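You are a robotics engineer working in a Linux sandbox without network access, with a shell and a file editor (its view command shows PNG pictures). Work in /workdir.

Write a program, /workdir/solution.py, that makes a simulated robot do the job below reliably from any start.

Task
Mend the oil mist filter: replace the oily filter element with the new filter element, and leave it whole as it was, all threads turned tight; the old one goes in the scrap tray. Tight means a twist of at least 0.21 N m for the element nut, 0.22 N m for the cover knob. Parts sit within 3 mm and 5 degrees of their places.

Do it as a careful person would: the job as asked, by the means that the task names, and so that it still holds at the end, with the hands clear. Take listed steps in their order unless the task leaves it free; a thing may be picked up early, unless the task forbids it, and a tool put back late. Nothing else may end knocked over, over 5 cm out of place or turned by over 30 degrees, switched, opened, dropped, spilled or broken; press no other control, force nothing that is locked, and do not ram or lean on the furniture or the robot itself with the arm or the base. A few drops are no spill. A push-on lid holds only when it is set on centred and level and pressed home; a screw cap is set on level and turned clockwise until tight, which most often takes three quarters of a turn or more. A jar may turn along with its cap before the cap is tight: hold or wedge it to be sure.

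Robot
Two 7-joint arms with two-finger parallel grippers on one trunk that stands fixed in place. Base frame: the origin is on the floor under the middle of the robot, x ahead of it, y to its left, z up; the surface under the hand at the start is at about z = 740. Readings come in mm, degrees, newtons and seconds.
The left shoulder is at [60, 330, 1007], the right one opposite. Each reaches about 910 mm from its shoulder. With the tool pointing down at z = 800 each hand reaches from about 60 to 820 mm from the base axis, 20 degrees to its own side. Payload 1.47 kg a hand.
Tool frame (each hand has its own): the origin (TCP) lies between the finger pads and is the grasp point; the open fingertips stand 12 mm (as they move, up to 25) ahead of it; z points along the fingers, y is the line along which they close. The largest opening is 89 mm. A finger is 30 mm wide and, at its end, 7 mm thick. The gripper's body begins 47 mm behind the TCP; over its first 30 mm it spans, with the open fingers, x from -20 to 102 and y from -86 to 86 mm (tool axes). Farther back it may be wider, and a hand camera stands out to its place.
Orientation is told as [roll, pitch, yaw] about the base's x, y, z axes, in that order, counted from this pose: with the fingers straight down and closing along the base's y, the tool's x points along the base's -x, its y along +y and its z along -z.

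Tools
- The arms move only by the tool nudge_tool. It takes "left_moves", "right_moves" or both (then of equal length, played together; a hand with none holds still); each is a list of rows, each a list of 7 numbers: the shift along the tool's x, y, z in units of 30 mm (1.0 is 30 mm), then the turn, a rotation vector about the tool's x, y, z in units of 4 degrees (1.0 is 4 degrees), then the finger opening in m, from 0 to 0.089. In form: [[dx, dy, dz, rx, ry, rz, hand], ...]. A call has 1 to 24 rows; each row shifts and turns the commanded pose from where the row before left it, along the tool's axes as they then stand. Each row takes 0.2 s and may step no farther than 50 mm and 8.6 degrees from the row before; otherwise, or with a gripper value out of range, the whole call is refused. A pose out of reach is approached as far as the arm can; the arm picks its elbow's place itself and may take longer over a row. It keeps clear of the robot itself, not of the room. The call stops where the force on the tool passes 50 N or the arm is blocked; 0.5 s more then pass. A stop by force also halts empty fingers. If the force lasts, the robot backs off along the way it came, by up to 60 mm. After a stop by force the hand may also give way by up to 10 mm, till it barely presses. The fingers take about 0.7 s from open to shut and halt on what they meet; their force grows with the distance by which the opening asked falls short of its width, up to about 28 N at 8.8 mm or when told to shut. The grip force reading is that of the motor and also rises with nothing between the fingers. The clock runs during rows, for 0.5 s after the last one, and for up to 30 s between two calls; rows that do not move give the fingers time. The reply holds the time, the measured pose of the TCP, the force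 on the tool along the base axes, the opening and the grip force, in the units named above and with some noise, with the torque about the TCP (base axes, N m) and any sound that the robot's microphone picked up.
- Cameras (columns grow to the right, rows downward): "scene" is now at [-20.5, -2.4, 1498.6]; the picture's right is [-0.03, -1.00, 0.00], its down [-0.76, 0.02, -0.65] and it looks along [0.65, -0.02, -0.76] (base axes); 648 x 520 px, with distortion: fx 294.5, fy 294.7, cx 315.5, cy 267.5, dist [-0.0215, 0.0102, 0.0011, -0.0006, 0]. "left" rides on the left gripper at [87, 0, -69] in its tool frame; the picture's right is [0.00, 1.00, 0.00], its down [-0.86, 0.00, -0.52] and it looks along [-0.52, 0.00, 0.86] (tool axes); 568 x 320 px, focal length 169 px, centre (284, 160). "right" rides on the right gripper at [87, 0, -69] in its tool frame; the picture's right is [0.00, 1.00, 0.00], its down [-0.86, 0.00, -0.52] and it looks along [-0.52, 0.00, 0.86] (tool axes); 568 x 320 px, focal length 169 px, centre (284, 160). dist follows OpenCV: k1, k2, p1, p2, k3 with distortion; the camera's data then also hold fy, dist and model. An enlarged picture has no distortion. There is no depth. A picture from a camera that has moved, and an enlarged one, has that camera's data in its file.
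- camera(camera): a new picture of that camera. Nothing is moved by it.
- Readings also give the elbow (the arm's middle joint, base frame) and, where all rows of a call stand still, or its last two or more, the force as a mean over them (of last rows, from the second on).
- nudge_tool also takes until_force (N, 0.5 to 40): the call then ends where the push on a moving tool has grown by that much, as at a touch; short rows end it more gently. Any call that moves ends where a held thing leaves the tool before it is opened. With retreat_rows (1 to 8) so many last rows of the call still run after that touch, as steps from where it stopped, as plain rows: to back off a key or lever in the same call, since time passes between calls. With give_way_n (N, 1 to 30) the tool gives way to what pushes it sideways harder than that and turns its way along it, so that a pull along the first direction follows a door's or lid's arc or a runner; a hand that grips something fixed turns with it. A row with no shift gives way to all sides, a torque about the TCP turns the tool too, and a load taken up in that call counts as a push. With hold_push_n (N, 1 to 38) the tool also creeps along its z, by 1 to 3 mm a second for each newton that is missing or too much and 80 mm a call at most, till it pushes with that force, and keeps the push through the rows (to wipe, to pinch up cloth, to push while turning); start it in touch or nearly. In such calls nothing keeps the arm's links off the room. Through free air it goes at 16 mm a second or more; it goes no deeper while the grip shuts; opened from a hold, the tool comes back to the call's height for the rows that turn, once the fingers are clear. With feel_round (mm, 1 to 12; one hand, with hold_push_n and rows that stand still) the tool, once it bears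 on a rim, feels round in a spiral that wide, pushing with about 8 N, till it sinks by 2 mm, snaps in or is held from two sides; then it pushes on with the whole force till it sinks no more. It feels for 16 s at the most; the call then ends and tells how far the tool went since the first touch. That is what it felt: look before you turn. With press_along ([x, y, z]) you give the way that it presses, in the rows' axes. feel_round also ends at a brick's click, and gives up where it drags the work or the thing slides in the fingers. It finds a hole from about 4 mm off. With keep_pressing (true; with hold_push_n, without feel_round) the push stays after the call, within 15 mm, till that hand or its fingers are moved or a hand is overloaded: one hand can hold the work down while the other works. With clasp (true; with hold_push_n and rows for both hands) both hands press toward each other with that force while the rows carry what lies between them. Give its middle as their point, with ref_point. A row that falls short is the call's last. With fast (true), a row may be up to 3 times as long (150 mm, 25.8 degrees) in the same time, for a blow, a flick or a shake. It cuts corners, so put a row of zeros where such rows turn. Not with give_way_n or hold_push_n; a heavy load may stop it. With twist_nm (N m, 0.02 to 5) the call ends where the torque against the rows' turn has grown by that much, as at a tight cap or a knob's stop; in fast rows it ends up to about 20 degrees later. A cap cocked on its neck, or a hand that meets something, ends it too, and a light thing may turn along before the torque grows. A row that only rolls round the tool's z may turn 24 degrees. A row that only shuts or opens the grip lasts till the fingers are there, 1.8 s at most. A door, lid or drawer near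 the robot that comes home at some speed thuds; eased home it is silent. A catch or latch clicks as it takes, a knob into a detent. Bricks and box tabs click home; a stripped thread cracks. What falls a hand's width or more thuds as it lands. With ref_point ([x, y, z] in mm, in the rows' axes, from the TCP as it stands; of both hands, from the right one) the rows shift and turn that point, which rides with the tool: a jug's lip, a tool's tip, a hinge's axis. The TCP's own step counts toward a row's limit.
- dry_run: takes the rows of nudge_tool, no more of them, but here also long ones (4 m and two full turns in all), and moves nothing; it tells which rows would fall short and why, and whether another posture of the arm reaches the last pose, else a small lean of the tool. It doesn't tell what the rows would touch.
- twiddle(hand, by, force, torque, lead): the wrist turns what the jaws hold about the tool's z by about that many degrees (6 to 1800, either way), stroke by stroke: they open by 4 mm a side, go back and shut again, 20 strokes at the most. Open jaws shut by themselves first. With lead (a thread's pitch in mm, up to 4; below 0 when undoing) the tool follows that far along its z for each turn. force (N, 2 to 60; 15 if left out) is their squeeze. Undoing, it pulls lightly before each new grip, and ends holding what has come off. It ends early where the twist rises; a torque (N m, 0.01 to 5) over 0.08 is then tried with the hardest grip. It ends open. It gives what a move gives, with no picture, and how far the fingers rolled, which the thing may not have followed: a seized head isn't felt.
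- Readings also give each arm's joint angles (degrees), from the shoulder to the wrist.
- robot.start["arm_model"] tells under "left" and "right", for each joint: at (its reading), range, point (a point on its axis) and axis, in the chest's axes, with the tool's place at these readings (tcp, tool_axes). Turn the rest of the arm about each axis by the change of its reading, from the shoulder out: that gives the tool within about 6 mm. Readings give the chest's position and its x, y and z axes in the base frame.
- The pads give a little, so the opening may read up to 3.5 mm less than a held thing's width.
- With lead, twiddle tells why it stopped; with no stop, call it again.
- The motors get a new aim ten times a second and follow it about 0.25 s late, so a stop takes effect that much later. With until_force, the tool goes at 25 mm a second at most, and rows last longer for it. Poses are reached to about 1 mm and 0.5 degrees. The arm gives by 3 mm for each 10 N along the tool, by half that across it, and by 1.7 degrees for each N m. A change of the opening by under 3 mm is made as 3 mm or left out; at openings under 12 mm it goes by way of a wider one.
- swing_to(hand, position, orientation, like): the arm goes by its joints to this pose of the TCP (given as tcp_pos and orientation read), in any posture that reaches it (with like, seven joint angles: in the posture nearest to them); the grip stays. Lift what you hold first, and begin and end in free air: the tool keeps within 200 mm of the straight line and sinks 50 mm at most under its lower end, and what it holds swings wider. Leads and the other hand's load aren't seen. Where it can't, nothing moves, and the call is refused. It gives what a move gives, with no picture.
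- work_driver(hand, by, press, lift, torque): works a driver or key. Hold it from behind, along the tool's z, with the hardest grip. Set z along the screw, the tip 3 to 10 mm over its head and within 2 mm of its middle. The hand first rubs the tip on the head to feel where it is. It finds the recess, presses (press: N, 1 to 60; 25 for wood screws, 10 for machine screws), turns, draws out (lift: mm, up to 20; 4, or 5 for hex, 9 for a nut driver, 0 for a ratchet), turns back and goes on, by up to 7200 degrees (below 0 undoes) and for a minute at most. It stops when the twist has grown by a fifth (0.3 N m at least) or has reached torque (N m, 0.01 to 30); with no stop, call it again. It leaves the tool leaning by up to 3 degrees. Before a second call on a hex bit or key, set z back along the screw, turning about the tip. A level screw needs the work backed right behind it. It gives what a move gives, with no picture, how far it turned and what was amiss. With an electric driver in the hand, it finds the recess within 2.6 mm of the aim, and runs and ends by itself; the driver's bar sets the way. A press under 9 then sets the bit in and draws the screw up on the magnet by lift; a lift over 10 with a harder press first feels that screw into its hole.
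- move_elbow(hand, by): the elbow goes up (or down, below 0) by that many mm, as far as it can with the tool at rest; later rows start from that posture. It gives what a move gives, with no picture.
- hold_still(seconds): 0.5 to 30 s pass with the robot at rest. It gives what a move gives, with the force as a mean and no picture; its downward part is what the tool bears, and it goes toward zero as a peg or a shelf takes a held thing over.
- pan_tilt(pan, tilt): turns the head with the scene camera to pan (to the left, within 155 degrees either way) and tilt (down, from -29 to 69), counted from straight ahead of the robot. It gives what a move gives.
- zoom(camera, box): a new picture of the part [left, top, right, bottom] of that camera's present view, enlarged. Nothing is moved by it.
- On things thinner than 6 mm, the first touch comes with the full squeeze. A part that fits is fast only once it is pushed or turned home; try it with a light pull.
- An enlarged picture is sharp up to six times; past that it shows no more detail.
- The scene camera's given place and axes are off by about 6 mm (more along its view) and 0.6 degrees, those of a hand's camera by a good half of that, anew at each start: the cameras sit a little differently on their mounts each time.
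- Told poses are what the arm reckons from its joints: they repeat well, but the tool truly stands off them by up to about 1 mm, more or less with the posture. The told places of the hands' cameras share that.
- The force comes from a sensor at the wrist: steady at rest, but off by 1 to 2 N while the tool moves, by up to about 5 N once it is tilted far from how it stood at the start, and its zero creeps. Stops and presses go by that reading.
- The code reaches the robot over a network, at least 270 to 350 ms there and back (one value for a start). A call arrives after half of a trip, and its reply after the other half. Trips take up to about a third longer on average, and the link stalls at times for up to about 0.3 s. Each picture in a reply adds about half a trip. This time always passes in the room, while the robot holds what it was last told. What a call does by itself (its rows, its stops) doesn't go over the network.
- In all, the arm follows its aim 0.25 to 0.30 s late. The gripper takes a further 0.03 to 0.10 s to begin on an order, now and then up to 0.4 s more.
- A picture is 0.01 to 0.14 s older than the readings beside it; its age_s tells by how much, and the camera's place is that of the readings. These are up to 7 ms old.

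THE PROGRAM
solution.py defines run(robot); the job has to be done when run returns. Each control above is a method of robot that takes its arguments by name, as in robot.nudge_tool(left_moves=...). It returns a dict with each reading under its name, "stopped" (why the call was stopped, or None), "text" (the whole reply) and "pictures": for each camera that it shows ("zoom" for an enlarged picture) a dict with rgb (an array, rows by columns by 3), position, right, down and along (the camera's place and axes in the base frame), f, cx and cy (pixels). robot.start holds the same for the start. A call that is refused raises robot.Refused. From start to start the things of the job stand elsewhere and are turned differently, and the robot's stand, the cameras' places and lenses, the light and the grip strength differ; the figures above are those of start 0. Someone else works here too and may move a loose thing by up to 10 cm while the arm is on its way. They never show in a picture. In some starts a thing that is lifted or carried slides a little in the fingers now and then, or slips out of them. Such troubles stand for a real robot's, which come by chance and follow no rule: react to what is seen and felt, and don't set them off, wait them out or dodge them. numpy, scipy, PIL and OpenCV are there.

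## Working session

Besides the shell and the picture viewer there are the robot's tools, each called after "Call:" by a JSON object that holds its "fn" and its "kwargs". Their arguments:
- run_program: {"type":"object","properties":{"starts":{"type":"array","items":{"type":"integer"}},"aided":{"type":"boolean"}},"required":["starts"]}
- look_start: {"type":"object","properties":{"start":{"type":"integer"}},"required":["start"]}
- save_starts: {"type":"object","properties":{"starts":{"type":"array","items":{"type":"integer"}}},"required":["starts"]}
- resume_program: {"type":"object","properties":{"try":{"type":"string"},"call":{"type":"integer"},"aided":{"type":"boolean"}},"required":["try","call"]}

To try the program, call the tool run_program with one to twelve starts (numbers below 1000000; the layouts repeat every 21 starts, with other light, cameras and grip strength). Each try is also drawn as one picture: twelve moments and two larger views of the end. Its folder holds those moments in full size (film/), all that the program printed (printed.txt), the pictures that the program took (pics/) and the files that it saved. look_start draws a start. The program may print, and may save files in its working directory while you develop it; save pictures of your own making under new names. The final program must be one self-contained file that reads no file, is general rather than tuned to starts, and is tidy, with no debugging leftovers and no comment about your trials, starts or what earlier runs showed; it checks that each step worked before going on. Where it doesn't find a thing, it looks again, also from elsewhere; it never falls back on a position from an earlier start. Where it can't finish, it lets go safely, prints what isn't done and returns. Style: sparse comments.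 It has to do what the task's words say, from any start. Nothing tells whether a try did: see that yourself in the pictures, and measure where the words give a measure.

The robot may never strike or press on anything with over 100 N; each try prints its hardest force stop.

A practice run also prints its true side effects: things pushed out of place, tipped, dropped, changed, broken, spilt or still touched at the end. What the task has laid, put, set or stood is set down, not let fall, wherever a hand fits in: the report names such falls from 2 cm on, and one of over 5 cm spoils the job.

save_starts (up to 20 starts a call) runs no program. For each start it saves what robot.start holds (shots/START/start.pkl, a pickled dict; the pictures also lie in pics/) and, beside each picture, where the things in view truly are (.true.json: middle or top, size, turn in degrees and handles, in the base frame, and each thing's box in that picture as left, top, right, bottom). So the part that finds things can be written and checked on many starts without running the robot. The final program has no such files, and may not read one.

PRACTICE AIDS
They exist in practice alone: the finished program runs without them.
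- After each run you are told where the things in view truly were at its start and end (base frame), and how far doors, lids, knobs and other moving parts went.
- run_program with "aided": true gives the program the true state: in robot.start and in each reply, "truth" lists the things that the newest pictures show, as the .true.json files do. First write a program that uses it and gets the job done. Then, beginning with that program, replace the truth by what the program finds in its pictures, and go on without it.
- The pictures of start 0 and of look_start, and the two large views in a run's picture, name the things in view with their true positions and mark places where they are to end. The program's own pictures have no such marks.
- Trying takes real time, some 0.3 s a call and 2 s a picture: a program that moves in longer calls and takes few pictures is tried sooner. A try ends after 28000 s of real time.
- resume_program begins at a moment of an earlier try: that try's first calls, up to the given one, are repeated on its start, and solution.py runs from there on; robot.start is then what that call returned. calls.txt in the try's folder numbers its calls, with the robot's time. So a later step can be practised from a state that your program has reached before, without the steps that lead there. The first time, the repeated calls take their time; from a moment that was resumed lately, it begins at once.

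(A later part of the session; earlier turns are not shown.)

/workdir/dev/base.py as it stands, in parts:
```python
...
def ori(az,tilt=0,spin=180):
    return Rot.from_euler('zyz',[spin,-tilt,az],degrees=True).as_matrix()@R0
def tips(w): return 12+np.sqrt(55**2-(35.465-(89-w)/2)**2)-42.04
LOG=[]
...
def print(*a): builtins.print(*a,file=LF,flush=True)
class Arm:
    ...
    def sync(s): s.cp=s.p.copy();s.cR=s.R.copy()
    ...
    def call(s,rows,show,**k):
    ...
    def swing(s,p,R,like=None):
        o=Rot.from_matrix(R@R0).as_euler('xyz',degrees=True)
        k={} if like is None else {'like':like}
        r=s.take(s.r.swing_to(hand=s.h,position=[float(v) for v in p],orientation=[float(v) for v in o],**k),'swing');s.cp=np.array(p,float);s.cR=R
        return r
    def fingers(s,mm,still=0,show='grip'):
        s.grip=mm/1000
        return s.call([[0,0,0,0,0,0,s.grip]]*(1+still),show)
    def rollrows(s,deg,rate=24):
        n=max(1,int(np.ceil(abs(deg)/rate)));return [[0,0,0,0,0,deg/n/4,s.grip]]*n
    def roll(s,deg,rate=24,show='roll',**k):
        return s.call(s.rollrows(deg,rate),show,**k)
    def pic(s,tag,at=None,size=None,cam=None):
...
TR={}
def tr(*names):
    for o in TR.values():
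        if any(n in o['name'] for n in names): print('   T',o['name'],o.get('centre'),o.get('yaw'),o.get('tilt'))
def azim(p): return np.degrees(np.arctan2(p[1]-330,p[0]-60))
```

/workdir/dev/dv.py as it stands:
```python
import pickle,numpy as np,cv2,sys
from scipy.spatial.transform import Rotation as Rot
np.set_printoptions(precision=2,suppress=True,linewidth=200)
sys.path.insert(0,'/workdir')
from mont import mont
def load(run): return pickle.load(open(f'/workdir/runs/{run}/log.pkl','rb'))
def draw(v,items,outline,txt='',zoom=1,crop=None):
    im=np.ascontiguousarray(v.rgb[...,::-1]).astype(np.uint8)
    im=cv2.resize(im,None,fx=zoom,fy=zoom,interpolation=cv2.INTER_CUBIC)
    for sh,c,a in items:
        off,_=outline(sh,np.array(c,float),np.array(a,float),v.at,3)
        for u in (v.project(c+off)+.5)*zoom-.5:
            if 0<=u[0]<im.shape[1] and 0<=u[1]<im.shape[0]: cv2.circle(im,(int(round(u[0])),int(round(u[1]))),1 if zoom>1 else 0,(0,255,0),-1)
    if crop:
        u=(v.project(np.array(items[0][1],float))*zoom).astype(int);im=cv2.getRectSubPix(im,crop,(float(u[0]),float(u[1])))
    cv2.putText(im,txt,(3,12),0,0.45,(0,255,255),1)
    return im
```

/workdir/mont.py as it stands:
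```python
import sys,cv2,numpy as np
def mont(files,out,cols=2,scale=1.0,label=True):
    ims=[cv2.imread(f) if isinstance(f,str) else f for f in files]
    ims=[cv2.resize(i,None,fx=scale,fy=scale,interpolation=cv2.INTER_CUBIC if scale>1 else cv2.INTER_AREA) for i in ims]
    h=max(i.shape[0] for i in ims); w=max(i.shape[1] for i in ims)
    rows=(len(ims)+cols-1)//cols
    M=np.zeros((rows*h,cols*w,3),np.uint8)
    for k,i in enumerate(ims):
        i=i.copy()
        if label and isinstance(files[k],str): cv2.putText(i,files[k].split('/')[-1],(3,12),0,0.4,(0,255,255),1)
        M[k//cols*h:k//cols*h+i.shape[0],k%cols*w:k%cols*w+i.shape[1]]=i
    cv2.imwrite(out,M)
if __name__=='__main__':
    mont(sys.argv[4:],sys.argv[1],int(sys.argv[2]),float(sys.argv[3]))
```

View /workdir/pics/a.png

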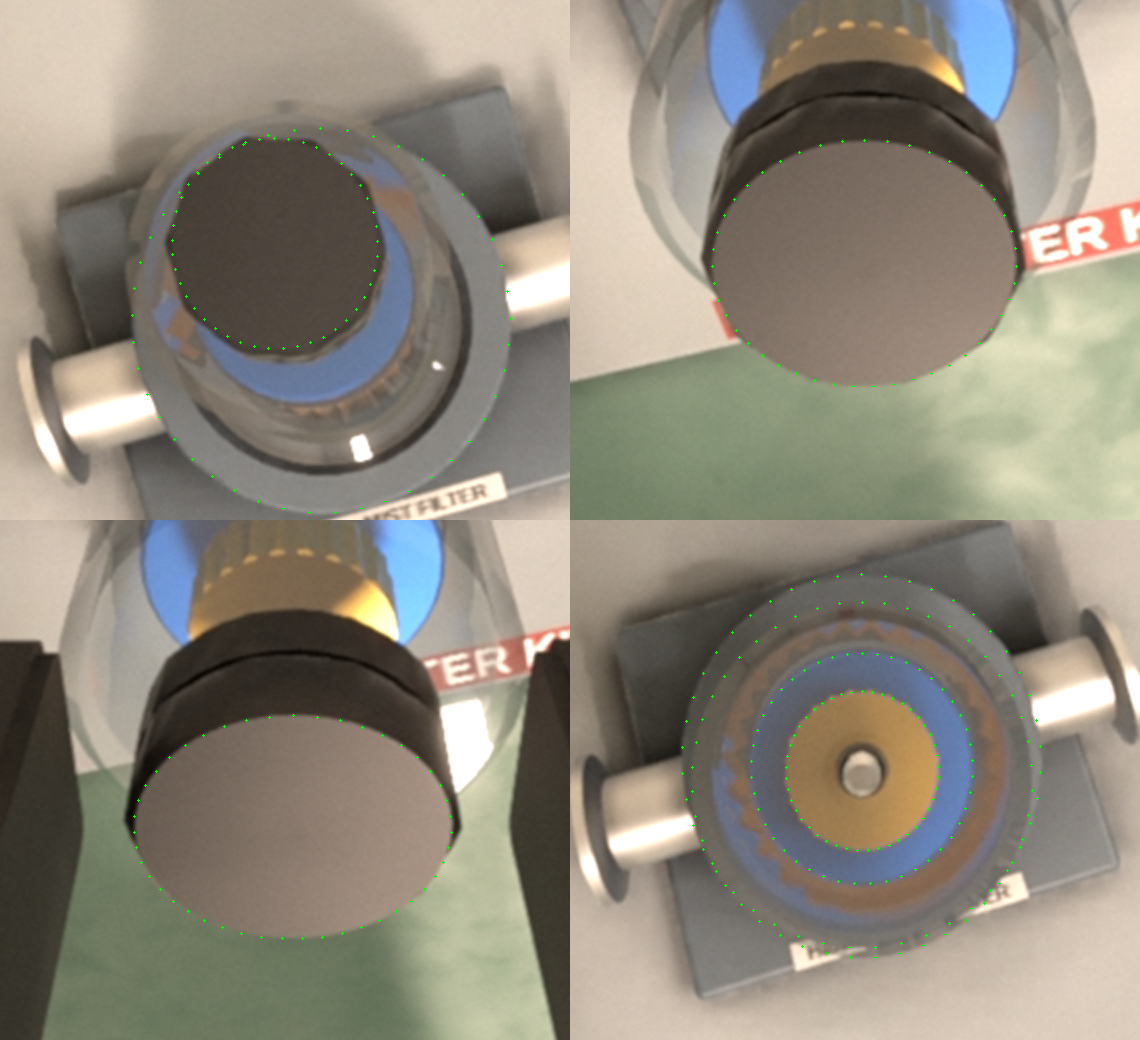

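```bash
cd /workdir && df -h . | tail -1 && free -g | head -2
cat > dev/e6.py <<'E'
def undo(a,H,w,ztip):
    z=ztip+tips(w);az=azim(H)
    a.grip=(w+16)/1000
    a.go([*H,z+30],ori(az));a.go([*H,z],still=2)
    a.roll(150+a.q[6])
    for k in range(14):
        a.grip=0
        a.call([[0]*7]+a.rollrows(-300)+[[0,0,-(.83+4)/30,0,0,0,0]]+[[0]*7]*3,'pull')
        z+=.83
        if a.p[2]>z+2.2: break
        a.grip=(w+10)/1000
        a.call([[0,0,4/30,0,0,0,0],[0,0,0,0,0,0,a.grip]]+a.rollrows(300),False)
    r=a.go([*H,z+45],until_force=6)
    if r['stopped']: a.sync()
    a.roll(a.q[6])
def tiles(a,tag):
    a.pic(tag)
    for i in (0,1):
        for j in (0,1):
            r=a.r.zoom(camera='left',box=[284*i,160*j,284*i+284,160*j+160])
            LOG.append(dict(tag=f'{tag}_t{i}{j}',pic=r['pictures']['zoom'],p=a.p.copy(),R=a.R.copy(),open=a.open,truth=r.get('truth')))
            for o in r.get('truth') or []:TR[o['name']]=o
def go(a,*x,**k):
    for i in range(3):
        if not a.go(*x,**k)['stopped']:return
        a.sync()
def drop(a,H,name,tag,rng,size):
    az=azim(H);out=np.array([np.cos(np.radians(az)),np.sin(np.radians(az))]);side=np.array([-out[1],out[0]])
    z=a.cp[2]
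    go(a,[*(H-70*out),z],still=2);a.pic(tag+'_aim',[*H,860],170);a.pic(tag+'_aimheld',a.p+a.R[:,2]*8,size)
    ang=rng.uniform(-120,120);d=rng.uniform(60,200)
    P=H+d*(side*np.cos(np.radians(ang))-out*np.sin(np.radians(ang))*.6)
    go(a,[*(P-(P-a.cp[:2])/np.linalg.norm(P-a.cp[:2])*60),z])
    rows=a.rows(np.array([*P,z]),a.cR,step=15)
    for r in rows[1:]:r[6]=0.089
    a.grip=0.089;a.call(rows+[[0]*6+[.089]]*5,'drop');a.sync()
    go(a,[H[0]-90,H[1],1040],ori(az,25),still=2);tiles(a,tag+'_over');tr(name)
    o=[o for o in TR.values() if name in o['name']][0];C=np.array(o['centre'])
    if C[2]<730:return
    a.pic(tag+'_z',C,150)
    az=azim(C);out=np.array([np.cos(np.radians(az)),np.sin(np.radians(az))]);side=np.array([-out[1],out[0]])
    for k,s in enumerate((-1,1)):
        Q=C[:2]-50*out+s*70*side;Q[0]=min(Q[0],H[0]+80)
        go(a,[*Q,970],ori(azim(Q),25),still=2);a.pic(f'{tag}_c{k}',C,150)
def run(robot):
  try:
    for o in robot.start['truth']:TR[o['name']]=o
    a=Arm(robot);b=Arm(robot,'right');H=np.array(TR['filter cover']['centre'][:2]);az=azim(H)
    rng=np.random.default_rng(int(abs(a.p[0]*10+a.p[1]*1000)))
    b.go([250,-450,1100]);S=np.array([520,130,1060.]);a.swing(S,ori(azim(S),25),[20,0,0,90,0,80,0]);a.go(S,still=2)
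    print(robot.dry_run(left_moves=[[0,0,1,0,0,0,.089]]))
    print(robot.dry_run(left_moves=[[0,0,1,0,0,0,.089],[15,0,5,0,0,0,.089],[0,0,0,0,0,50,.089]]))
    print(robot.dry_run(left_moves=[[0,0,0,0,0,50,.089]]))
    tiles(a,'first');a.pic('first_z',[*H,860],200)
    a.go([H[0]-90,H[1],1040],ori(az,25),still=2);a.pic('cal0',[*H,880],130)
    a.go([*H,965],ori(az),still=2);a.pic('cal1',[*H,905],80)
    a.roll(120);a.pic('cal2',[*H,905],80)
    a.roll(-240);a.pic('cal3',[*H,905],80)
    a.roll(120)
    undo(a,H,36,901);drop(a,H,'knob','knob',rng,70)
    go(a,[*H,965],ori(az,45),still=2);a.pic('cover_above',[*H,880],110);go(a,[*H,880],step=20,still=2);a.fingers(0,2);a.pic('cover_grip',[*H,890],110)
    go(a,[*H,1000],step=15,until_force=12);drop(a,H,'cover','cover',rng,110) if 0 else drop(a,H,'filter cover','cover',rng,110)
    go(a,[*H,965],ori(az),still=2);a.pic('nut_above',[*H,885],80)
    undo(a,H,28,873);drop(a,H,'nut','nut',rng,70)
    a.grip=0.062
    go(a,[*H,960],ori(az),still=2);a.pic('disc_above',[*H,885],80);go(a,[*H,863.5+tips(44)],step=15,still=2);a.fingers(0,2)
    go(a,[*H,950],step=10);drop(a,H,'disc','disc',rng,80)
    a.grip=0.07
    go(a,[*H,960],ori(az,40),still=2);a.pic('old_above',[*H,870],90);go(a,[*H,848],step=20,still=2);a.fingers(0,2)
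    go(a,[*H,970],step=15);drop(a,H,'oily','old',rng,90)
    N=np.array(TR['new filter element']['centre'])
    if N[2]==780 and np.linalg.norm(N[:2]-H)>125:
        go(a,[*N[:2],970],ori(azim(N),45));go(a,[*N[:2],860],still=2);a.pic('new_pre',N,110);tr('new');N=np.array(TR['new filter element']['centre'])
        go(a,[*N[:2],860]);go(a,[*N[:2],796],until_force=6);a.fingers(0,2);go(a,[*N[:2],970]);go(a,[*H,970],ori(az,45));drop(a,H,'new','new',rng,90)
  finally:
    for e in LOG: e['pic']=dict(e['pic'],rgb=cv2.imencode('.png',e['pic']['rgb'])[1])
    pickle.dump(LOG,open('log.pkl','wb'))
E
cat dev/base.py dev/e6.py > solution.py && python3 -c "import ast;ast.parse(open('solution.py').read())"
```

```text
/dev/vda        252G  1.7G   80G   3% /
               total        used        free      shared  buff/cache   available
Mem:               3           0           3           0           0           3
```

Call:
{"fn": "run_program", "kwargs": {"starts": [0,1,2,3,5,7,8,9,10,13,17,18], "aided": true}}

```text
start 0: the program ran to its end; ended at 330 s after 183 calls; force stops 0; side effects: mf oily was dropped, not set down; picture: runs/009_start0/film.png
truly, at the start (base frame, mm): new filter element middle [687.0, -18.0, 780.0], turned 30.0 degrees; pressure disc middle [590.0, 180.0, 866.0], turned -90.0 degrees; filter cover middle [590.0, 180.0, 850.0], turned -90.0 degrees; element nut middle [590.0, 180.0, 878.0], turned -90.0 degrees; cover knob middle [590.0, 180.0, 908.0], turned -90.0 degrees; oily filter element middle [590.0, 180.0, 832.0], turned -90.0 degrees; scrap top [535.0, -90.0, 754.0], turned -90.0 degrees; scrap tray middle [535.0, -90.0, 767.0], turned -90.0 degrees
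truly, at the end (base frame, mm): new filter element middle [568.0, 302.0, 773.0], turned 47.0 degrees; pressure disc middle [540.0, 226.0, 768.0], turned -103.0 degrees; filter cover middle [548.0, 421.0, 782.0], turned 177.0 degrees; element nut middle [660.0, 159.0, 758.0], turned -103.0 degrees; cover knob middle [516.0, 246.0, 760.0], turned -42.0 degrees; oily filter element middle [630.0, 309.0, 773.0], turned 111.0 degrees; scrap top [535.0, -90.0, 754.0], turned -90.0 degrees; mist filter housing middle [590.0, 180.0, 828.0], turned -90.0 degrees; mist filter kit board middle [620.0, 180.0, 749.0], turned -90.0 degrees; mist filter leaflet middle [890.0, 180.0, 873.0], turned -90.0 degrees

start 1: the program ran to its end; ended at 277 s after 171 calls; force stops 0; side effects: mf housing was pushed out of place; picture: runs/009_start1/film.png
truly, at the start (base frame, mm): new filter element middle [732.0, 23.0, 780.0], turned -171.0 degrees; pressure disc middle [590.0, 180.0, 866.0], turned -90.0 degrees; filter cover middle [590.0, 180.0, 850.0], turned -90.0 degrees; element nut middle [590.0, 180.0, 878.0], turned -90.0 degrees; cover knob middle [590.0, 180.0, 908.0], turned -90.0 degrees; oily filter element middle [590.0, 180.0, 832.0], turned -90.0 degrees; scrap top [535.0, -90.0, 754.0], turned -90.0 degrees; scrap tray middle [535.0, -90.0, 767.0], turned -90.0 degrees
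truly, at the end (base frame, mm): new filter element middle [569.0, 265.0, 780.0], turned -160.0 degrees; pressure disc middle [645.0, 184.0, 866.0], turned -88.0 degrees; filter cover middle [756.0, 350.0, 782.0], turned 9.0 degrees; element nut middle [646.0, 184.0, 878.0], turned -88.0 degrees; cover knob middle [620.0, 309.0, 760.0], turned 8.0 degrees; oily filter element middle [645.0, 184.0, 832.0], turned -88.0 degrees; scrap top [535.0, -90.0, 754.0], turned -90.0 degrees; mist filter housing middle [646.0, 184.0, 828.0], turned -88.0 degrees; mist filter kit board middle [620.0, 180.0, 749.0], turned -90.0 degrees; mist filter leaflet middle [890.0, 180.0, 873.0], turned -90.0 degrees

start 2: the program ran to its end; ended at 360 s after 185 calls; force stops 0; side effects: mf oily was dropped, not set down; picture: runs/009_start2/film.png
truly, at the start (base frame, mm): new filter element middle [765.0, -29.0, 780.0], turned 76.0 degrees; pressure disc middle [640.0, 130.0, 866.0], turned -90.0 degrees; filter cover middle [640.0, 130.0, 850.0], turned -90.0 degrees; element nut middle [640.0, 130.0, 878.0], turned -90.0 degrees; cover knob middle [640.0, 130.0, 908.0], turned -90.0 degrees; oily filter element middle [640.0, 130.0, 832.0], turned -90.0 degrees; scrap top [585.0, -140.0, 754.0], turned -90.0 degrees
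truly, at the end (base frame, mm): new filter element middle [682.0, 354.0, 773.0], turned 102.0 degrees; pressure disc middle [373.0, 99.0, 744.0], turned -75.0 degrees; filter cover middle [362.0, 216.0, 772.0], turned -114.0 degrees; element nut middle [574.0, 170.0, 760.0], turned 109.0 degrees; cover knob middle [579.0, 34.0, 760.0], turned 52.0 degrees; oily filter element middle [581.0, 262.0, 780.0], turned 105.0 degrees; scrap top [584.0, -145.0, 754.0], turned -91.0 degrees; mist filter housing middle [640.0, 130.0, 828.0], turned -90.0 degrees; mist filter kit board middle [670.0, 130.0, 749.0], turned -90.0 degrees; mist filter leaflet middle [940.0, 130.0, 873.0], turned -90.0 degrees

start 3: the program ran to its end; ended at 329 s after 183 calls; force stops 0; side effects: mf oily was dropped, not set down; picture: runs/009_start3/film.png
truly, at the start (base frame, mm): new filter element middle [731.0, -13.0, 780.0], turned 150.0 degrees; pressure disc middle [590.0, 180.0, 866.0], turned -90.0 degrees; filter cover middle [590.0, 180.0, 850.0], turned -90.0 degrees; element nut middle [590.0, 180.0, 878.0], turned -90.0 degrees; cover knob middle [590.0, 180.0, 908.0], turned -90.0 degrees; oily filter element middle [590.0, 180.0, 832.0], turned -90.0 degrees; scrap top [535.0, -90.0, 754.0], turned -90.0 degrees; scrap tray middle [535.0, -90.0, 767.0], turned -90.0 degrees; mist filter housing middle [590.0, 180.0, 828.0], turned -90.0 degrees
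truly, at the end (base frame, mm): new filter element middle [528.0, 320.0, 773.0], turned -171.0 degrees; pressure disc middle [636.0, 123.0, 764.0], turned -92.0 degrees; filter cover middle [292.0, 423.0, 772.0], turned -125.0 degrees; element nut middle [784.0, 273.0, 758.0], turned -78.0 degrees; cover knob middle [613.0, 293.0, 760.0], turned 2.0 degrees; oily filter element middle [682.0, 161.0, 773.0], turned -59.0 degrees; scrap top [535.0, -90.0, 754.0], turned -90.0 degrees; mist filter housing middle [590.0, 180.0, 828.0], turned -90.0 degrees; mist filter kit board middle [620.0, 180.0, 749.0], turned -90.0 degrees

start 5: the program ran to its end; ended at 306 s after 159 calls; force stops 0; side effects: mf oily was dropped, not set down; picture: runs/009_start5/film.png
truly, at the start (base frame, mm): new filter element middle [691.0, 147.0, 780.0], turned -95.0 degrees; pressure disc middle [590.0, 180.0, 866.0], turned -90.0 degrees; filter cover middle [590.0, 180.0, 850.0], turned -90.0 degrees; element nut middle [590.0, 180.0, 878.0], turned -90.0 degrees; cover knob middle [590.0, 180.0, 908.0], turned -90.0 degrees; oily filter element middle [590.0, 180.0, 832.0], turned -90.0 degrees; scrap top [535.0, -90.0, 754.0], turned -90.0 degrees; scrap tray middle [535.0, -90.0, 767.0], turned -90.0 degrees; mist filter housing middle [590.0, 180.0, 828.0], turned -90.0 degrees
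truly, at the end (base frame, mm): new filter element middle [694.0, 146.0, 780.0], turned -95.0 degrees; pressure disc middle [527.0, 346.0, 754.0], turned -35.0 degrees; filter cover middle [576.0, 412.0, 781.0], turned 10.0 degrees; element nut middle [644.0, 252.0, 762.0], turned 115.0 degrees; cover knob middle [352.0, 221.0, 750.0], turned 137.0 degrees; oily filter element middle [683.0, 224.0, 773.0], turned 108.0 degrees; scrap top [535.0, -90.0, 754.0], turned -90.0 degrees; mist filter housing middle [590.0, 180.0, 828.0], turned -90.0 degrees; mist filter kit board middle [620.0, 180.0, 749.0], turned -90.0 degrees; mist filter leaflet middle [890.0, 180.0, 873.0], turned -90.0 degrees; wool carton middle [934.0, 80.0, 1235.0], turned -93.0 degrees

start 7: the program ran to its end; ended at 340 s after 180 calls; force stops 0; side effects: mf oily was dropped, not set down; picture: runs/009_start7/film.png
truly, at the start (base frame, mm): new filter element middle [729.0, -124.0, 780.0], turned 20.0 degrees; pressure disc middle [590.0, 80.0, 866.0], turned -90.0 degrees; filter cover middle [590.0, 80.0, 850.0], turned -90.0 degrees; element nut middle [590.0, 80.0, 878.0], turned -90.0 degrees; cover knob middle [590.0, 80.0, 908.0], turned -90.0 degrees; oily filter element middle [590.0, 80.0, 832.0], turned -90.0 degrees; scrap top [539.0, -106.0, 754.0], turned -73.0 degrees; scrap tray middle [539.0, -106.0, 767.0], turned -73.0 degrees; mist filter housing middle [590.0, 80.0, 828.0], turned -90.0 degrees
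truly, at the end (base frame, mm): new filter element middle [661.0, -98.0, 773.0], turned -157.0 degrees; pressure disc middle [506.0, 107.0, 754.0], turned -84.0 degrees; filter cover middle [707.0, 49.0, 781.0], turned -125.0 degrees; cover knob middle [696.0, 115.0, 760.0], turned -23.0 degrees; oily filter element middle [626.0, 203.0, 780.0], turned -92.0 degrees; scrap top [539.0, -106.0, 754.0], turned -73.0 degrees; mist filter housing middle [590.0, 80.0, 828.0], turned -90.0 degrees; mist filter kit board middle [620.0, 80.0, 749.0], turned -90.0 degrees; scrap tray middle [539.0, -106.0, 767.0], turned -73.0 degrees; mist filter leaflet middle [890.0, 80.0, 873.0], turned -90.0 degrees; wool carton middle [934.0, -20.0, 1235.0], turned -93.0 degrees; wipe carton middle [942.0, 100.0, 1242.0], turned -93.0 degrees; bolt carton middle [943.0, 220.0, 1225.0], turned -86.0 degrees

start 8: the program ran to its end; ended at 336 s after 183 calls; force stops 0; side effects: mf oily was dropped, not set down; mf nut was dropped, not set down; mf cover was dropped, not set down; picture: runs/009_start8/film.png
truly, at the start (base frame, mm): new filter element middle [815.0, -27.0, 780.0], turned 41.0 degrees; pressure disc middle [690.0, 180.0, 866.0], turned -90.0 degrees; filter cover middle [690.0, 180.0, 850.0], turned -90.0 degrees; element nut middle [690.0, 180.0, 878.0], turned -90.0 degrees; cover knob middle [690.0, 180.0, 908.0], turned -90.0 degrees; oily filter element middle [690.0, 180.0, 832.0], turned -90.0 degrees; scrap top [646.0, 16.0, 754.0], turned 25.0 degrees; mist filter housing middle [690.0, 180.0, 828.0], turned -90.0 degrees
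truly, at the end (base frame, mm): new filter element middle [655.0, 315.0, 780.0], turned 48.0 degrees; pressure disc middle [899.0, 300.0, 762.0], turned 168.0 degrees; filter cover middle [525.0, 140.0, 776.0], turned -77.0 degrees; element nut middle [749.0, 295.0, 764.0], turned 174.0 degrees; cover knob middle [361.0, 183.0, 750.0], turned 104.0 degrees; oily filter element middle [821.0, 352.0, 773.0], turned -64.0 degrees; scrap top [646.0, 16.0, 754.0], turned 25.0 degrees; mist filter housing middle [690.0, 180.0, 828.0], turned -90.0 degrees; mist filter kit board middle [720.0, 180.0, 749.0], turned -90.0 degrees; scrap tray middle [646.0, 16.0, 767.0], turned 25.0 degrees

start 9: the program ran to its end; ended at 346 s after 183 calls; force stops 0; side effects: mf oily was dropped, not set down; picture: runs/009_start9/film.png
truly, at the start (base frame, mm): new filter element middle [725.0, -49.0, 780.0], turned 8.0 degrees; pressure disc middle [590.0, 80.0, 866.0], turned -90.0 degrees; filter cover middle [590.0, 80.0, 850.0], turned -90.0 degrees; element nut middle [590.0, 80.0, 878.0], turned -90.0 degrees; cover knob middle [590.0, 80.0, 908.0], turned -90.0 degrees; oily filter element middle [590.0, 80.0, 832.0], turned -90.0 degrees; scrap top [544.0, -102.0, 754.0], turned -176.0 degrees; mist filter housing middle [590.0, 80.0, 828.0], turned -90.0 degrees; scrap tray middle [544.0, -102.0, 767.0], turned -176.0 degrees; mist filter kit board middle [620.0, 80.0, 749.0], turned -90.0 degrees
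truly, at the end (base frame, mm): new filter element middle [577.0, 218.0, 773.0], turned 29.0 degrees; pressure disc middle [470.0, 109.0, 754.0], turned -131.0 degrees; filter cover middle [374.0, 315.0, 772.0], turned 89.0 degrees; element nut middle [587.0, 170.0, 764.0], turned -87.0 degrees; cover knob middle [466.0, 55.0, 760.0], turned -23.0 degrees; oily filter element middle [464.0, 90.0, 781.0], turned -94.0 degrees; scrap top [544.0, -102.0, 754.0], turned -176.0 degrees; mist filter housing middle [590.0, 80.0, 828.0], turned -90.0 degrees; mist filter kit board middle [620.0, 80.0, 749.0], turned -90.0 degrees; mist filter leaflet middle [893.0, 85.0, 873.0], turned -90.0 degrees

start 10: the program ran to its end; ended at 279 s after 172 calls; force stops 0; side effects: mf housing was pushed out of place; picture: runs/009_start10/film.png
truly, at the start (base frame, mm): new filter element middle [691.0, -56.0, 780.0], turned -114.0 degrees; pressure disc middle [690.0, 80.0, 866.0], turned -90.0 degrees; filter cover middle [690.0, 80.0, 850.0], turned -90.0 degrees; element nut middle [690.0, 80.0, 878.0], turned -90.0 degrees; cover knob middle [690.0, 80.0, 908.0], turned -90.0 degrees; oily filter element middle [690.0, 80.0, 832.0], turned -90.0 degrees; scrap top [635.0, -190.0, 754.0], turned -90.0 degrees
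truly, at the end (base frame, mm): new filter element middle [833.0, 213.0, 773.0], turned -78.0 degrees; pressure disc middle [647.0, 154.0, 866.0], turned -88.0 degrees; filter cover middle [851.0, -26.0, 782.0], turned 154.0 degrees; element nut middle [647.0, 154.0, 878.0], turned -86.0 degrees; cover knob middle [752.0, 167.0, 760.0], turned 101.0 degrees; oily filter element middle [647.0, 154.0, 832.0], turned -88.0 degrees; scrap top [636.0, -190.0, 754.0], turned -90.0 degrees; mist filter housing middle [647.0, 154.0, 828.0], turned -87.0 degrees; mist filter kit board middle [720.0, 81.0, 749.0], turned -90.0 degrees; mist filter leaflet middle [990.0, 80.0, 873.0], turned -90.0 degrees; bolt carton middle [1043.0, 220.0, 1225.0], turned -86.0 degrees; wipe carton middle [1042.0, 100.0, 1242.0], turned -93.0 degrees

start 13: the program ran to its end; ended at 331 s after 183 calls; force stops 0; side effects: mf oily was dropped, not set down; picture: runs/009_start13/film.png
truly, at the start (base frame, mm): new filter element middle [845.0, 8.0, 780.0], turned 107.0 degrees; pressure disc middle [690.0, 180.0, 866.0], turned -90.0 degrees; filter cover middle [690.0, 180.0, 850.0], turned -90.0 degrees; element nut middle [690.0, 180.0, 878.0], turned -90.0 degrees; cover knob middle [690.0, 180.0, 908.0], turned -90.0 degrees; oily filter element middle [690.0, 180.0, 832.0], turned -90.0 degrees; scrap top [635.0, -90.0, 754.0], turned -90.0 degrees; scrap tray middle [635.0, -90.0, 767.0], turned -90.0 degrees
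truly, at the end (base frame, mm): new filter element middle [783.0, 324.0, 773.0], turned 88.0 degrees; pressure disc middle [632.0, 289.0, 754.0], turned -101.0 degrees; filter cover middle [755.0, 399.0, 781.0], turned 20.0 degrees; element nut middle [711.0, 360.0, 764.0], turned 12.0 degrees; cover knob middle [757.0, 158.0, 766.0], turned 115.0 degrees; oily filter element middle [568.0, 67.0, 773.0], turned -29.0 degrees; scrap top [634.0, -94.0, 754.0], turned -92.0 degrees; mist filter housing middle [690.0, 180.0, 828.0], turned -90.0 degrees; mist filter kit board middle [720.0, 180.0, 749.0], turned -90.0 degrees; mist filter leaflet middle [990.0, 180.0, 873.0], turned -90.0 degrees; bolt carton middle [1042.0, 320.0, 1225.0], turned -86.0 degrees

start 17: the program ran to its end; ended at 324 s after 183 calls; force stops 0; side effects: mf oily was dropped, not set down; mf cover was dropped, not set down; mf nut was dropped, not set down; picture: runs/009_start17/film.png
truly, at the start (base frame, mm): new filter element middle [817.0, -60.0, 780.0], turned -133.0 degrees; pressure disc middle [690.0, 130.0, 866.0], turned -90.0 degrees; filter cover middle [690.0, 130.0, 850.0], turned -90.0 degrees; element nut middle [690.0, 130.0, 878.0], turned -90.0 degrees; cover knob middle [690.0, 130.0, 908.0], turned -90.0 degrees; oily filter element middle [690.0, 130.0, 832.0], turned -90.0 degrees; scrap top [635.0, -46.0, 754.0], turned -118.0 degrees
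truly, at the end (base frame, mm): new filter element middle [732.0, 427.0, 773.0], turned -128.0 degrees; pressure disc middle [653.0, 201.0, 762.0], turned -78.0 degrees; filter cover middle [842.0, 36.0, 782.0], turned 82.0 degrees; element nut middle [686.0, 246.0, 758.0], turned -33.0 degrees; cover knob middle [707.0, 288.0, 760.0], turned -50.0 degrees; oily filter element middle [739.0, 11.0, 773.0], turned 90.0 degrees; scrap top [635.0, -46.0, 754.0], turned -118.0 degrees; mist filter housing middle [690.0, 130.0, 828.0], turned -90.0 degrees; mist filter kit board middle [720.0, 130.0, 749.0], turned -90.0 degrees

start 18: the program ran to its end; ended at 336 s after 187 calls; force stops 0; side effects: mf oily was dropped, not set down; picture: runs/009_start18/film.png
truly, at the start (base frame, mm): new filter element middle [808.0, 174.0, 780.0], turned -155.0 degrees; pressure disc middle [690.0, 230.0, 866.0], turned -90.0 degrees; filter cover middle [690.0, 230.0, 850.0], turned -90.0 degrees; element nut middle [690.0, 230.0, 878.0], turned -90.0 degrees; cover knob middle [690.0, 230.0, 908.0], turned -90.0 degrees; oily filter element middle [690.0, 230.0, 832.0], turned -90.0 degrees; scrap top [635.0, -40.0, 754.0], turned -90.0 degrees; mist filter housing middle [690.0, 230.0, 828.0], turned -90.0 degrees
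truly, at the end (base frame, mm): new filter element middle [725.0, 343.0, 773.0], turned 134.0 degrees; pressure disc middle [809.0, 238.0, 754.0], turned 149.0 degrees; filter cover middle [764.0, 304.0, 786.0], turned -32.0 degrees; element nut middle [775.0, 223.0, 758.0], turned 130.0 degrees; cover knob middle [692.0, 377.0, 760.0], turned 14.0 degrees; oily filter element middle [571.0, 215.0, 773.0], turned -56.0 degrees; scrap top [635.0, -40.0, 754.0], turned -90.0 degrees; mist filter housing middle [690.0, 230.0, 828.0], turned -90.0 degrees; mist filter kit board middle [720.0, 230.0, 749.0], turned -90.0 degrees; mist filter leaflet middle [990.0, 230.0, 873.0], turned -90.0 degrees
```

```bash
cd /workdir && sed -n 3,7p runs/009_start1/log.txt | cut -c1-900; cat >> dev/dv.py <<'E'
def load(run):
    L=pickle.load(open(f'/workdir/runs/{run}/log.pkl','rb'))
    for e in L:
        if 'pic' in e and e['pic']['rgb'].ndim<3: e['pic']['rgb']=cv2.imdecode(e['pic']['rgb'],1)
    return L
E
python3 - <<'E'
exec(open('dev/dv.py').read())
for r in('009_start1','009_start10'):
    last=None
    for e in load(r):
        c=[o['centre'] for o in e['truth'] or [] if 'oily' in o['name']]
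        if c and c!=last: print(r,e['tag'],c,e['p']);last=c
E
grep -v "^pull" runs/009_start1/log.txt | sed -n 8,40p | cut -c1-210
```

```text
go t 8.2 p [ 520.8  130.1 1060.2] o [0.2, 24.9, 156.5] f [-0.48  0.51 -0.57] tq [-0.08, -0.09, -0.03] op 88.7 0.0 q7 -10.5
{'stopped': None, 'text': 'every row is in reach', 'every row is in reach': '', 'truth': [{'name': 'new filter element', 'centre': [732.0, 23.0, 780.0], 'size': [46.0, 46.0, 60.0], 'yaw': -171.0, 'tilt': 0, 'foot_top_z': [750.0, 810.0]}, {'name': 'pressure disc', 'centre': [590.0, 180.0, 866.0], 'size': [44.0, 44.0, 8.0], 'yaw': -90.0, 'tilt': 0, 'foot_top_z': [862.0, 870.0]}, {'name': 'filter cover', 'centre': [590.0, 180.0, 850.0], 'size': [68.0, 68.0, 96.0], 'yaw': -90.0, 'tilt': 0, 'foot_top_z': [802.0, 898.0]}, {'name': 'element nut', 'centre': [590.0, 180.0, 878.0], 'size': [28.0, 28.0, 16.0], 'yaw': -90.0, 'tilt': 0, 'foot_top_z': [870.0, 886.0]}, {'name': 'cover knob', 'centre': [590.0, 180.0, 908.0], 'size': [36.0, 36.0, 21.0], 'yaw': -90.0, 'tilt': 0, 'foot_top_z': [898.0, 919.0]}, {'name': 'oily filter element', 'centre': [590.0, 180.0, 832.0], 'size': [46.0, 46.0, 60.0], 'yaw
{'stopped': None, 'text': 'left hand would fall short: row 2, 3 (row 2: the arm is stretched; short by 214.0 mm and 0.0 degrees; no clear posture reaches the last pose from here)', 'left hand would fall short': 'row 2, 3 (row 2: the arm is stretched; short by 214.0 mm and 0.0 degrees; no clear posture reaches the last pose from here)', 'truth': [{'name': 'new filter element', 'centre': [732.0, 23.0, 780.0], 'size': [46.0, 46.0, 60.0], 'yaw': -171.0, 'tilt': 0, 'foot_top_z': [750.0, 810.0]}, {'name': 'pressure disc', 'centre': [590.0, 180.0, 866.0], 'size': [44.0, 44.0, 8.0], 'yaw': -90.0, 'tilt': 0, 'foot_top_z': [862.0, 870.0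]}, {'name': 'filter cover', 'centre': [590.0, 180.0, 850.0], 'size': [68.0, 68.0, 96.0], 'yaw': -90.0, 'tilt': 0, 'foot_top_z': [802.0, 898.0]}, {'name': 'element nut', 'centre': [590.0, 180.0, 878.0], 'size': [28.0, 28.0, 16.0], 'yaw': -90.0, 'tilt': 0, 'foot_top_
{'stopped': None, 'text': 'every row is in reach', 'every row is in reach': '', 'truth': [{'name': 'new filter element', 'centre': [732.0, 23.0, 780.0], 'size': [46.0, 46.0, 60.0], 'yaw': -171.0, 'tilt': 0, 'foot_top_z': [750.0, 810.0]}, {'name': 'pressure disc', 'centre': [590.0, 180.0, 866.0], 'size': [44.0, 44.0, 8.0], 'yaw': -90.0, 'tilt': 0, 'foot_top_z': [862.0, 870.0]}, {'name': 'filter cover', 'centre': [590.0, 180.0, 850.0], 'size': [68.0, 68.0, 96.0], 'yaw': -90.0, 'tilt': 0, 'foot_top_z': [802.0, 898.0]}, {'name': 'element nut', 'centre': [590.0, 180.0, 878.0], 'size': [28.0, 28.0, 16.0], 'yaw': -90.0, 'tilt': 0, 'foot_top_z': [870.0, 886.0]}, {'name': 'cover knob', 'centre': [590.0, 180.0, 908.0], 'size': [36.0, 36.0, 21.0], 'yaw': -90.0, 'tilt': 0, 'foot_top_z': [898.0, 919.0]}, {'name': 'oily filter element', 'centre': [590.0, 180.0, 832.0], 'size': [46.0, 46.0, 60.0], 'yaw
go t 14.3 p [ 500.   180.1 1039.7] o [0.0, 25.2, 164.1] f [-0.45  0.65 -0.64] tq [-0.04, -0.1, -0.01] op 88.7 0.1 q7 -9.1
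009_start1 first [[590.0, 180.0, 832.0]] [ 520.8  130.1 1060.2]
009_start1 disc_aim [[590.0, 179.0, 832.0]] [522.5 199.8 949.7]
009_start1 old_aim [[518.0, 201.0, 943.0]] [519.2 200.6 962.3]
009_start1 old_over [[645.0, 184.0, 832.0]] [ 499.5  180.4 1039.7]
009_start10 first [[690.0, 80.0, 832.0]] [ 520.2  130.2 1059.8]
009_start10 old_aim [[622.0, 106.0, 899.0]] [628.7 104.2 918.5]
009_start10 old_aimheld [[621.0, 106.0, 899.0]] [628.7 104.2 918.5]
009_start10 old_over [[647.0, 154.0, 832.0]] [ 600.    79.3 1040.9]
go t 17.0 p [590.1 179.8 965.1] o [-0.1, 0.0, 164.1] f [ 0.34  0.08 -0.17] tq [0.01, 0.0, -0.01] op 88.7 0.1 q7 7.7
roll t 19.6 p [590.5 179.5 964.5] o [0.1, 0.0, 43.9] f [ 0.1  0.  -0.1] tq [0.01, 0.01, 0.0] op 88.7 0.1 q7 -106.7
roll t 23.1 p [590.  180.3 965.1] o [0.1, -0.2, -75.6] f [-0.1 -0.1 -0.1] tq [0.03, -0.01, 0.0] op 88.7 0.1 q7 123.6
roll t 25.7 p [589.7 180.  965.6] o [0.1, -0.1, 163.9] f [-0.1 -0.1  0. ] tq [0.03, -0.01, 0.01] op 88.7 0.1 q7 6.9
go t 26.8 p [590.  179.6 955.6] o [0.0, -0.1, 164.0] f [ 0.1 -0.1  0.1] tq [0.02, 0.0, 0.01] op 51.9 0.1 q7 7.3
go t 28.3 p [589.8 180.2 924.8] o [0.1, -0.1, 164.0] f [ 0.4  -0.07 -0.37] tq [0.0, 0.01, 0.01] op 51.9 0.0 q7 8.7
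roll t 30.6 p [589.9 180.1 925.5] o [0.2, -0.3, 5.1] f [ 0.1 -0.1  0.1] tq [0.04, 0.02, 0.01] op 51.9 0.1 q7 -139.8
go t 99.8 p [589.8 180.2 977.2] o [0.1, 0.2, -54.6] f [0.1 0.4 0. ] tq [-0.03, 0.02, 0.0] op 36.0 27.9 q7 143.5
roll t 102.0 p [589.7 180.1 976.9] o [-0.1, 0.1, 162.3] f [0.  0.3 0.2] tq [-0.03, 0.0, 0.0] op 36.0 27.4 q7 4.1
go t 103.7 p [522.5 199.3 976.3] o [-0.1, 0.0, 161.9] f [-0.61  0.25  0.04] tq [0.0, 0.01, 0.01] op 36.0 27.8 q7 -1.4
go t 106.4 p [613.4 282.6 976.3] o [-0.1, 0.0, 161.8] f [0.  0.1 0. ] tq [0.0, -0.01, -0.01] op 36.0 27.9 q7 -8.1
drop t 109.3 p [657.  323.6 976.6] o [0.0, -0.2, 162.0] f [0.07 0.14 0.36] tq [-0.01, -0.01, 0.0] op 88.7 0.0 q7 -11.3 heard: thud
go t 111.7 p [ 500.4  179.7 1039.4] o [-0.1, 25.3, 164.1] f [-0.76  0.09 -0.2 ] tq [-0.07, -0.08, -0.03] op 88.7 0.0 q7 -9.3
   T cover knob [620.0, 309.0, 760.0] 8.0 0
go t 116.8 p [568.2 240.6 969.7] o [0.0, 25.1, 170.2] f [ 0.06  0.8  -0.52] tq [-0.06, -0.08, -0.03] op 88.7 0.1 q7 -5.1
go t 119.4 p [573.7 380.6 969.4] o [0.1, 25.2, -174.3] f [-0.26  0.89 -0.48] tq [-0.05, -0.08, -0.04] op 88.7 0.0 q7 -3.7
go t 122.2 p [590.5 179.9 965.4] o [0.2, 45.1, 164.4] f [-0.32  0.5  -0.39] tq [-0.09, -0.13, -0.08] op 88.7 0.0 q7 -13.0
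go t 125.2 p [590.9 179.5 879.6] o [0.2, 45.0, 164.4] f [-0.52  0.81 -0.67] tq [-0.09, -0.14, -0.08] op 88.7 0.0 q7 -9.9
grip t 127.1 p [590.9 179.5 880. ] o [0.2, 45.1, 164.4] f [-0.58  0.81 -0.55] tq [-0.08, -0.13, -0.07] op 57.7 27.8 q7 -9.9
go t 133.3 p [590.1 177.7 999.2] o [0.1, 45.1, 164.2] f [-0.6 -0.7 -1.2] tq [0.03, -0.11, 0.02] op 57.7 27.2 q7 -6.6
go t 135.0 p [523.6 198.9 999.1] o [0.2, 45.1, 164.4] f [-1.16  0.98 -1.45] tq [-0.06, -0.15, -0.05] op 57.7 27.3 q7 -11.8
go t 138.2 p [ 588.1  170.7 1001. ] o [0.2, 45.1, 164.4] f [-0.7  1.1 -1.3] tq [-0.11, -0.15, -0.1] op 57.7 27.4 q7 -3.0
drop t 141.9 p [643.2 146.6 999.7] o [0.1, 45.1, 164.4] f [-0.59  0.89 -0.53] tq [-0.09, -0.15, -0.07] op 88.7 0.1 q7 18.0
go t 144.1 p [ 500.1  180.6 1039.7] o [-0.2, 24.9, 163.9] f [-1.24  0.71 -0.51] tq [-0.11, -0.05, -0.05] op 88.7 0.0 q7 -5.3
   T filter cover [611.0, 153.0, 909.0] -95.0 41
go t 149.3 p [541.8 102.2 969.8] o [0.0, 25.2, 154.6] f [-0.05  0.34 -0.24] tq [-0.09, -0.07, -0.04] op 88.7 0.0 q7 -2.5
go t 152.0 p [584.8 236.  969.8] o [0.1, 25.0, 169.6] f [-0.31  0.82 -0.45] tq [-0.05, -0.1, -0.03] op 88.7 0.0 q7 -2.3
go t 154.6 p [589.8 180.5 965.4] o [-0.2, 0.2, 164.2] f [-0.3   0.25  0.46] tq [-0.03, -0.03, 0.0] op 88.7 0.0 q7 5.0
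go t 156.8 p [588.8 180.6 928. ] o [0.1, 0.0, 164.2] f [-2.8  0.6  2.4] tq [-0.02, 0.02, -0.02] op 52.5 27.2 q7 5.4
go t 158.8 p [591.2 180.6 916.7] o [-0.5, 1.7, 164.4] f [-15.07   5.36  31.94] tq [0.0, -0.22, 0.06] op 55.7 27.8 q7 6.2
roll t 161.1 p [596.2 181.6 901.9] o [-0.3, -1.2, 8.3] f [9.2 0.2 4.3] tq [-0.1, -0.2, 0.15] op 57.7 28.2 q7 -140.7
go t 168.1 p [589.6 180.3 943.4] o [0.2, -0.1, -52.0] f [ 0.   0.  -0.7] tq [0.01, -0.02, -0.01] op 58.0 27.9 q7 144.3
roll t 170.4 p [589.8 180.6 943. ] o [0.1, 0.1, 163.8] f [ 0.2  0.  -0.4] tq [0.02, 0.03, 0.01] op 58.0 27.6 q7 4.1
```

```bash
cd /workdir && cat > dev/ds.py <<'E'
exec(open('dev/dv.py').read())
STARTS=[0,1,2,3,5,7,8,9,10,13,17,18]
NAME=dict(knob='cover knob',cover='filter cover',nut='element nut',disc='pressure disc',old='oily filter element',new='new filter element')
def truth(e,k):
    for o in e['truth'] or []:
        if o['name']==NAME.get(k,k):return o
E
python3 - <<'E'
exec(open('dev/ds.py').read())
ims={k:[] for k in NAME}
for s in STARTS:
    E={e['tag']:e for e in load(f'009_start{s}')};H=np.array(truth(E['cal0'],'knob')['centre'][:2]);row=[]
    for k in NAME:
        e=E.get(k+'_z')
        o=e and truth(e,k)
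        if o:
            row.append(f"{k} {(np.array(o['centre'])-[*H,750]).astype(int).tolist()} t{o['tilt']}")
            im=np.ascontiguousarray(e['pic']['rgb'][:,124:444,::-1]);cv2.putText(im,f"{s} {k} t{o['tilt']}",(3,14),0,.5,(0,255,255),1);ims[k].append(im)
    print(s,' | '.join(row))
mont(ims['cover']+ims['knob'],'pics/a.png',6,0.8)
E
```

```text
0 knob [-74, 65, 10] t180 | cover [-42, 241, 32] t93 | nut [70, -21, 8] t0 | disc [-52, 49, 20] t16 | old [40, 128, 23] t90 | new [-22, 122, 23] t90
1 knob [30, 129, 10] t0 | cover [21, -27, 159] t41 | nut [1, 0, 128] t0 | disc [1, 0, 116] t0 | old [55, 4, 82] t0 | new [-21, 85, 30] t0
2 knob [-61, -96, 10] t180 | cover [-278, 86, 22] t93 | nut [-64, 36, 13] t48 | disc [-267, -31, -6] t180 | old [-59, 132, 30] t180 | new [42, 224, 23] t90
3 knob [23, 113, 10] t0 | cover [-298, 243, 22] t93 | nut [194, 93, 8] t0 | disc [47, -57, 14] t0 | old [92, -19, 23] t90 | new [-62, 140, 23] t90
5 knob [-238, 41, 0] t180 | cover [-15, 232, 32] t93 | nut [55, 71, 13] t47 | disc [-63, 166, 4] t0 | old [93, 44, 23] t90
7 knob [105, 35, 10] t0 | cover [117, -31, 31] t93 | disc [-84, 27, 4] t0 | old [36, 123, 30] t0 | new [71, -178, 23] t90
8 knob [-329, 3, 0] t180 | cover [-165, -40, 26] t100 | nut [10, 29, 68] t90 | disc [209, 120, 13] t60 | old [131, 172, 23] t90 | new [-35, 135, 30] t0
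9 knob [-124, -24, 10] t180 | cover [-216, 235, 22] t93 | nut [-5, 93, 14] t90 | disc [-120, 29, 4] t0 | old [-126, 10, 31] t90 | new [-13, 138, 23] t90
10 knob [62, 95, 10] t180 | cover [169, -111, 31] t93 | nut [0, 0, 128] t0 | disc [0, 0, 116] t0 | old [-43, 74, 82] t0 | new [143, 133, 23] t90
13 knob [67, -22, 16] t156 | cover [64, 219, 32] t93 | nut [21, 180, 14] t90 | disc [-58, 109, 4] t0 | old [-122, -113, 23] t90 | new [93, 144, 23] t90
17 knob [16, 157, 10] t180 | cover [147, -93, 32] t93 | nut [-4, 116, 8] t0 | disc [-37, 71, 12] t157 | old [49, -119, 23] t90 | new [42, 297, 23] t90
18 knob [3, 147, 10] t0 | cover [76, 72, 36] t100 | nut [86, -7, 8] t180 | disc [119, 8, 4] t180 | old [-119, -15, 23] t90 | new [35, 113, 23] t90
```

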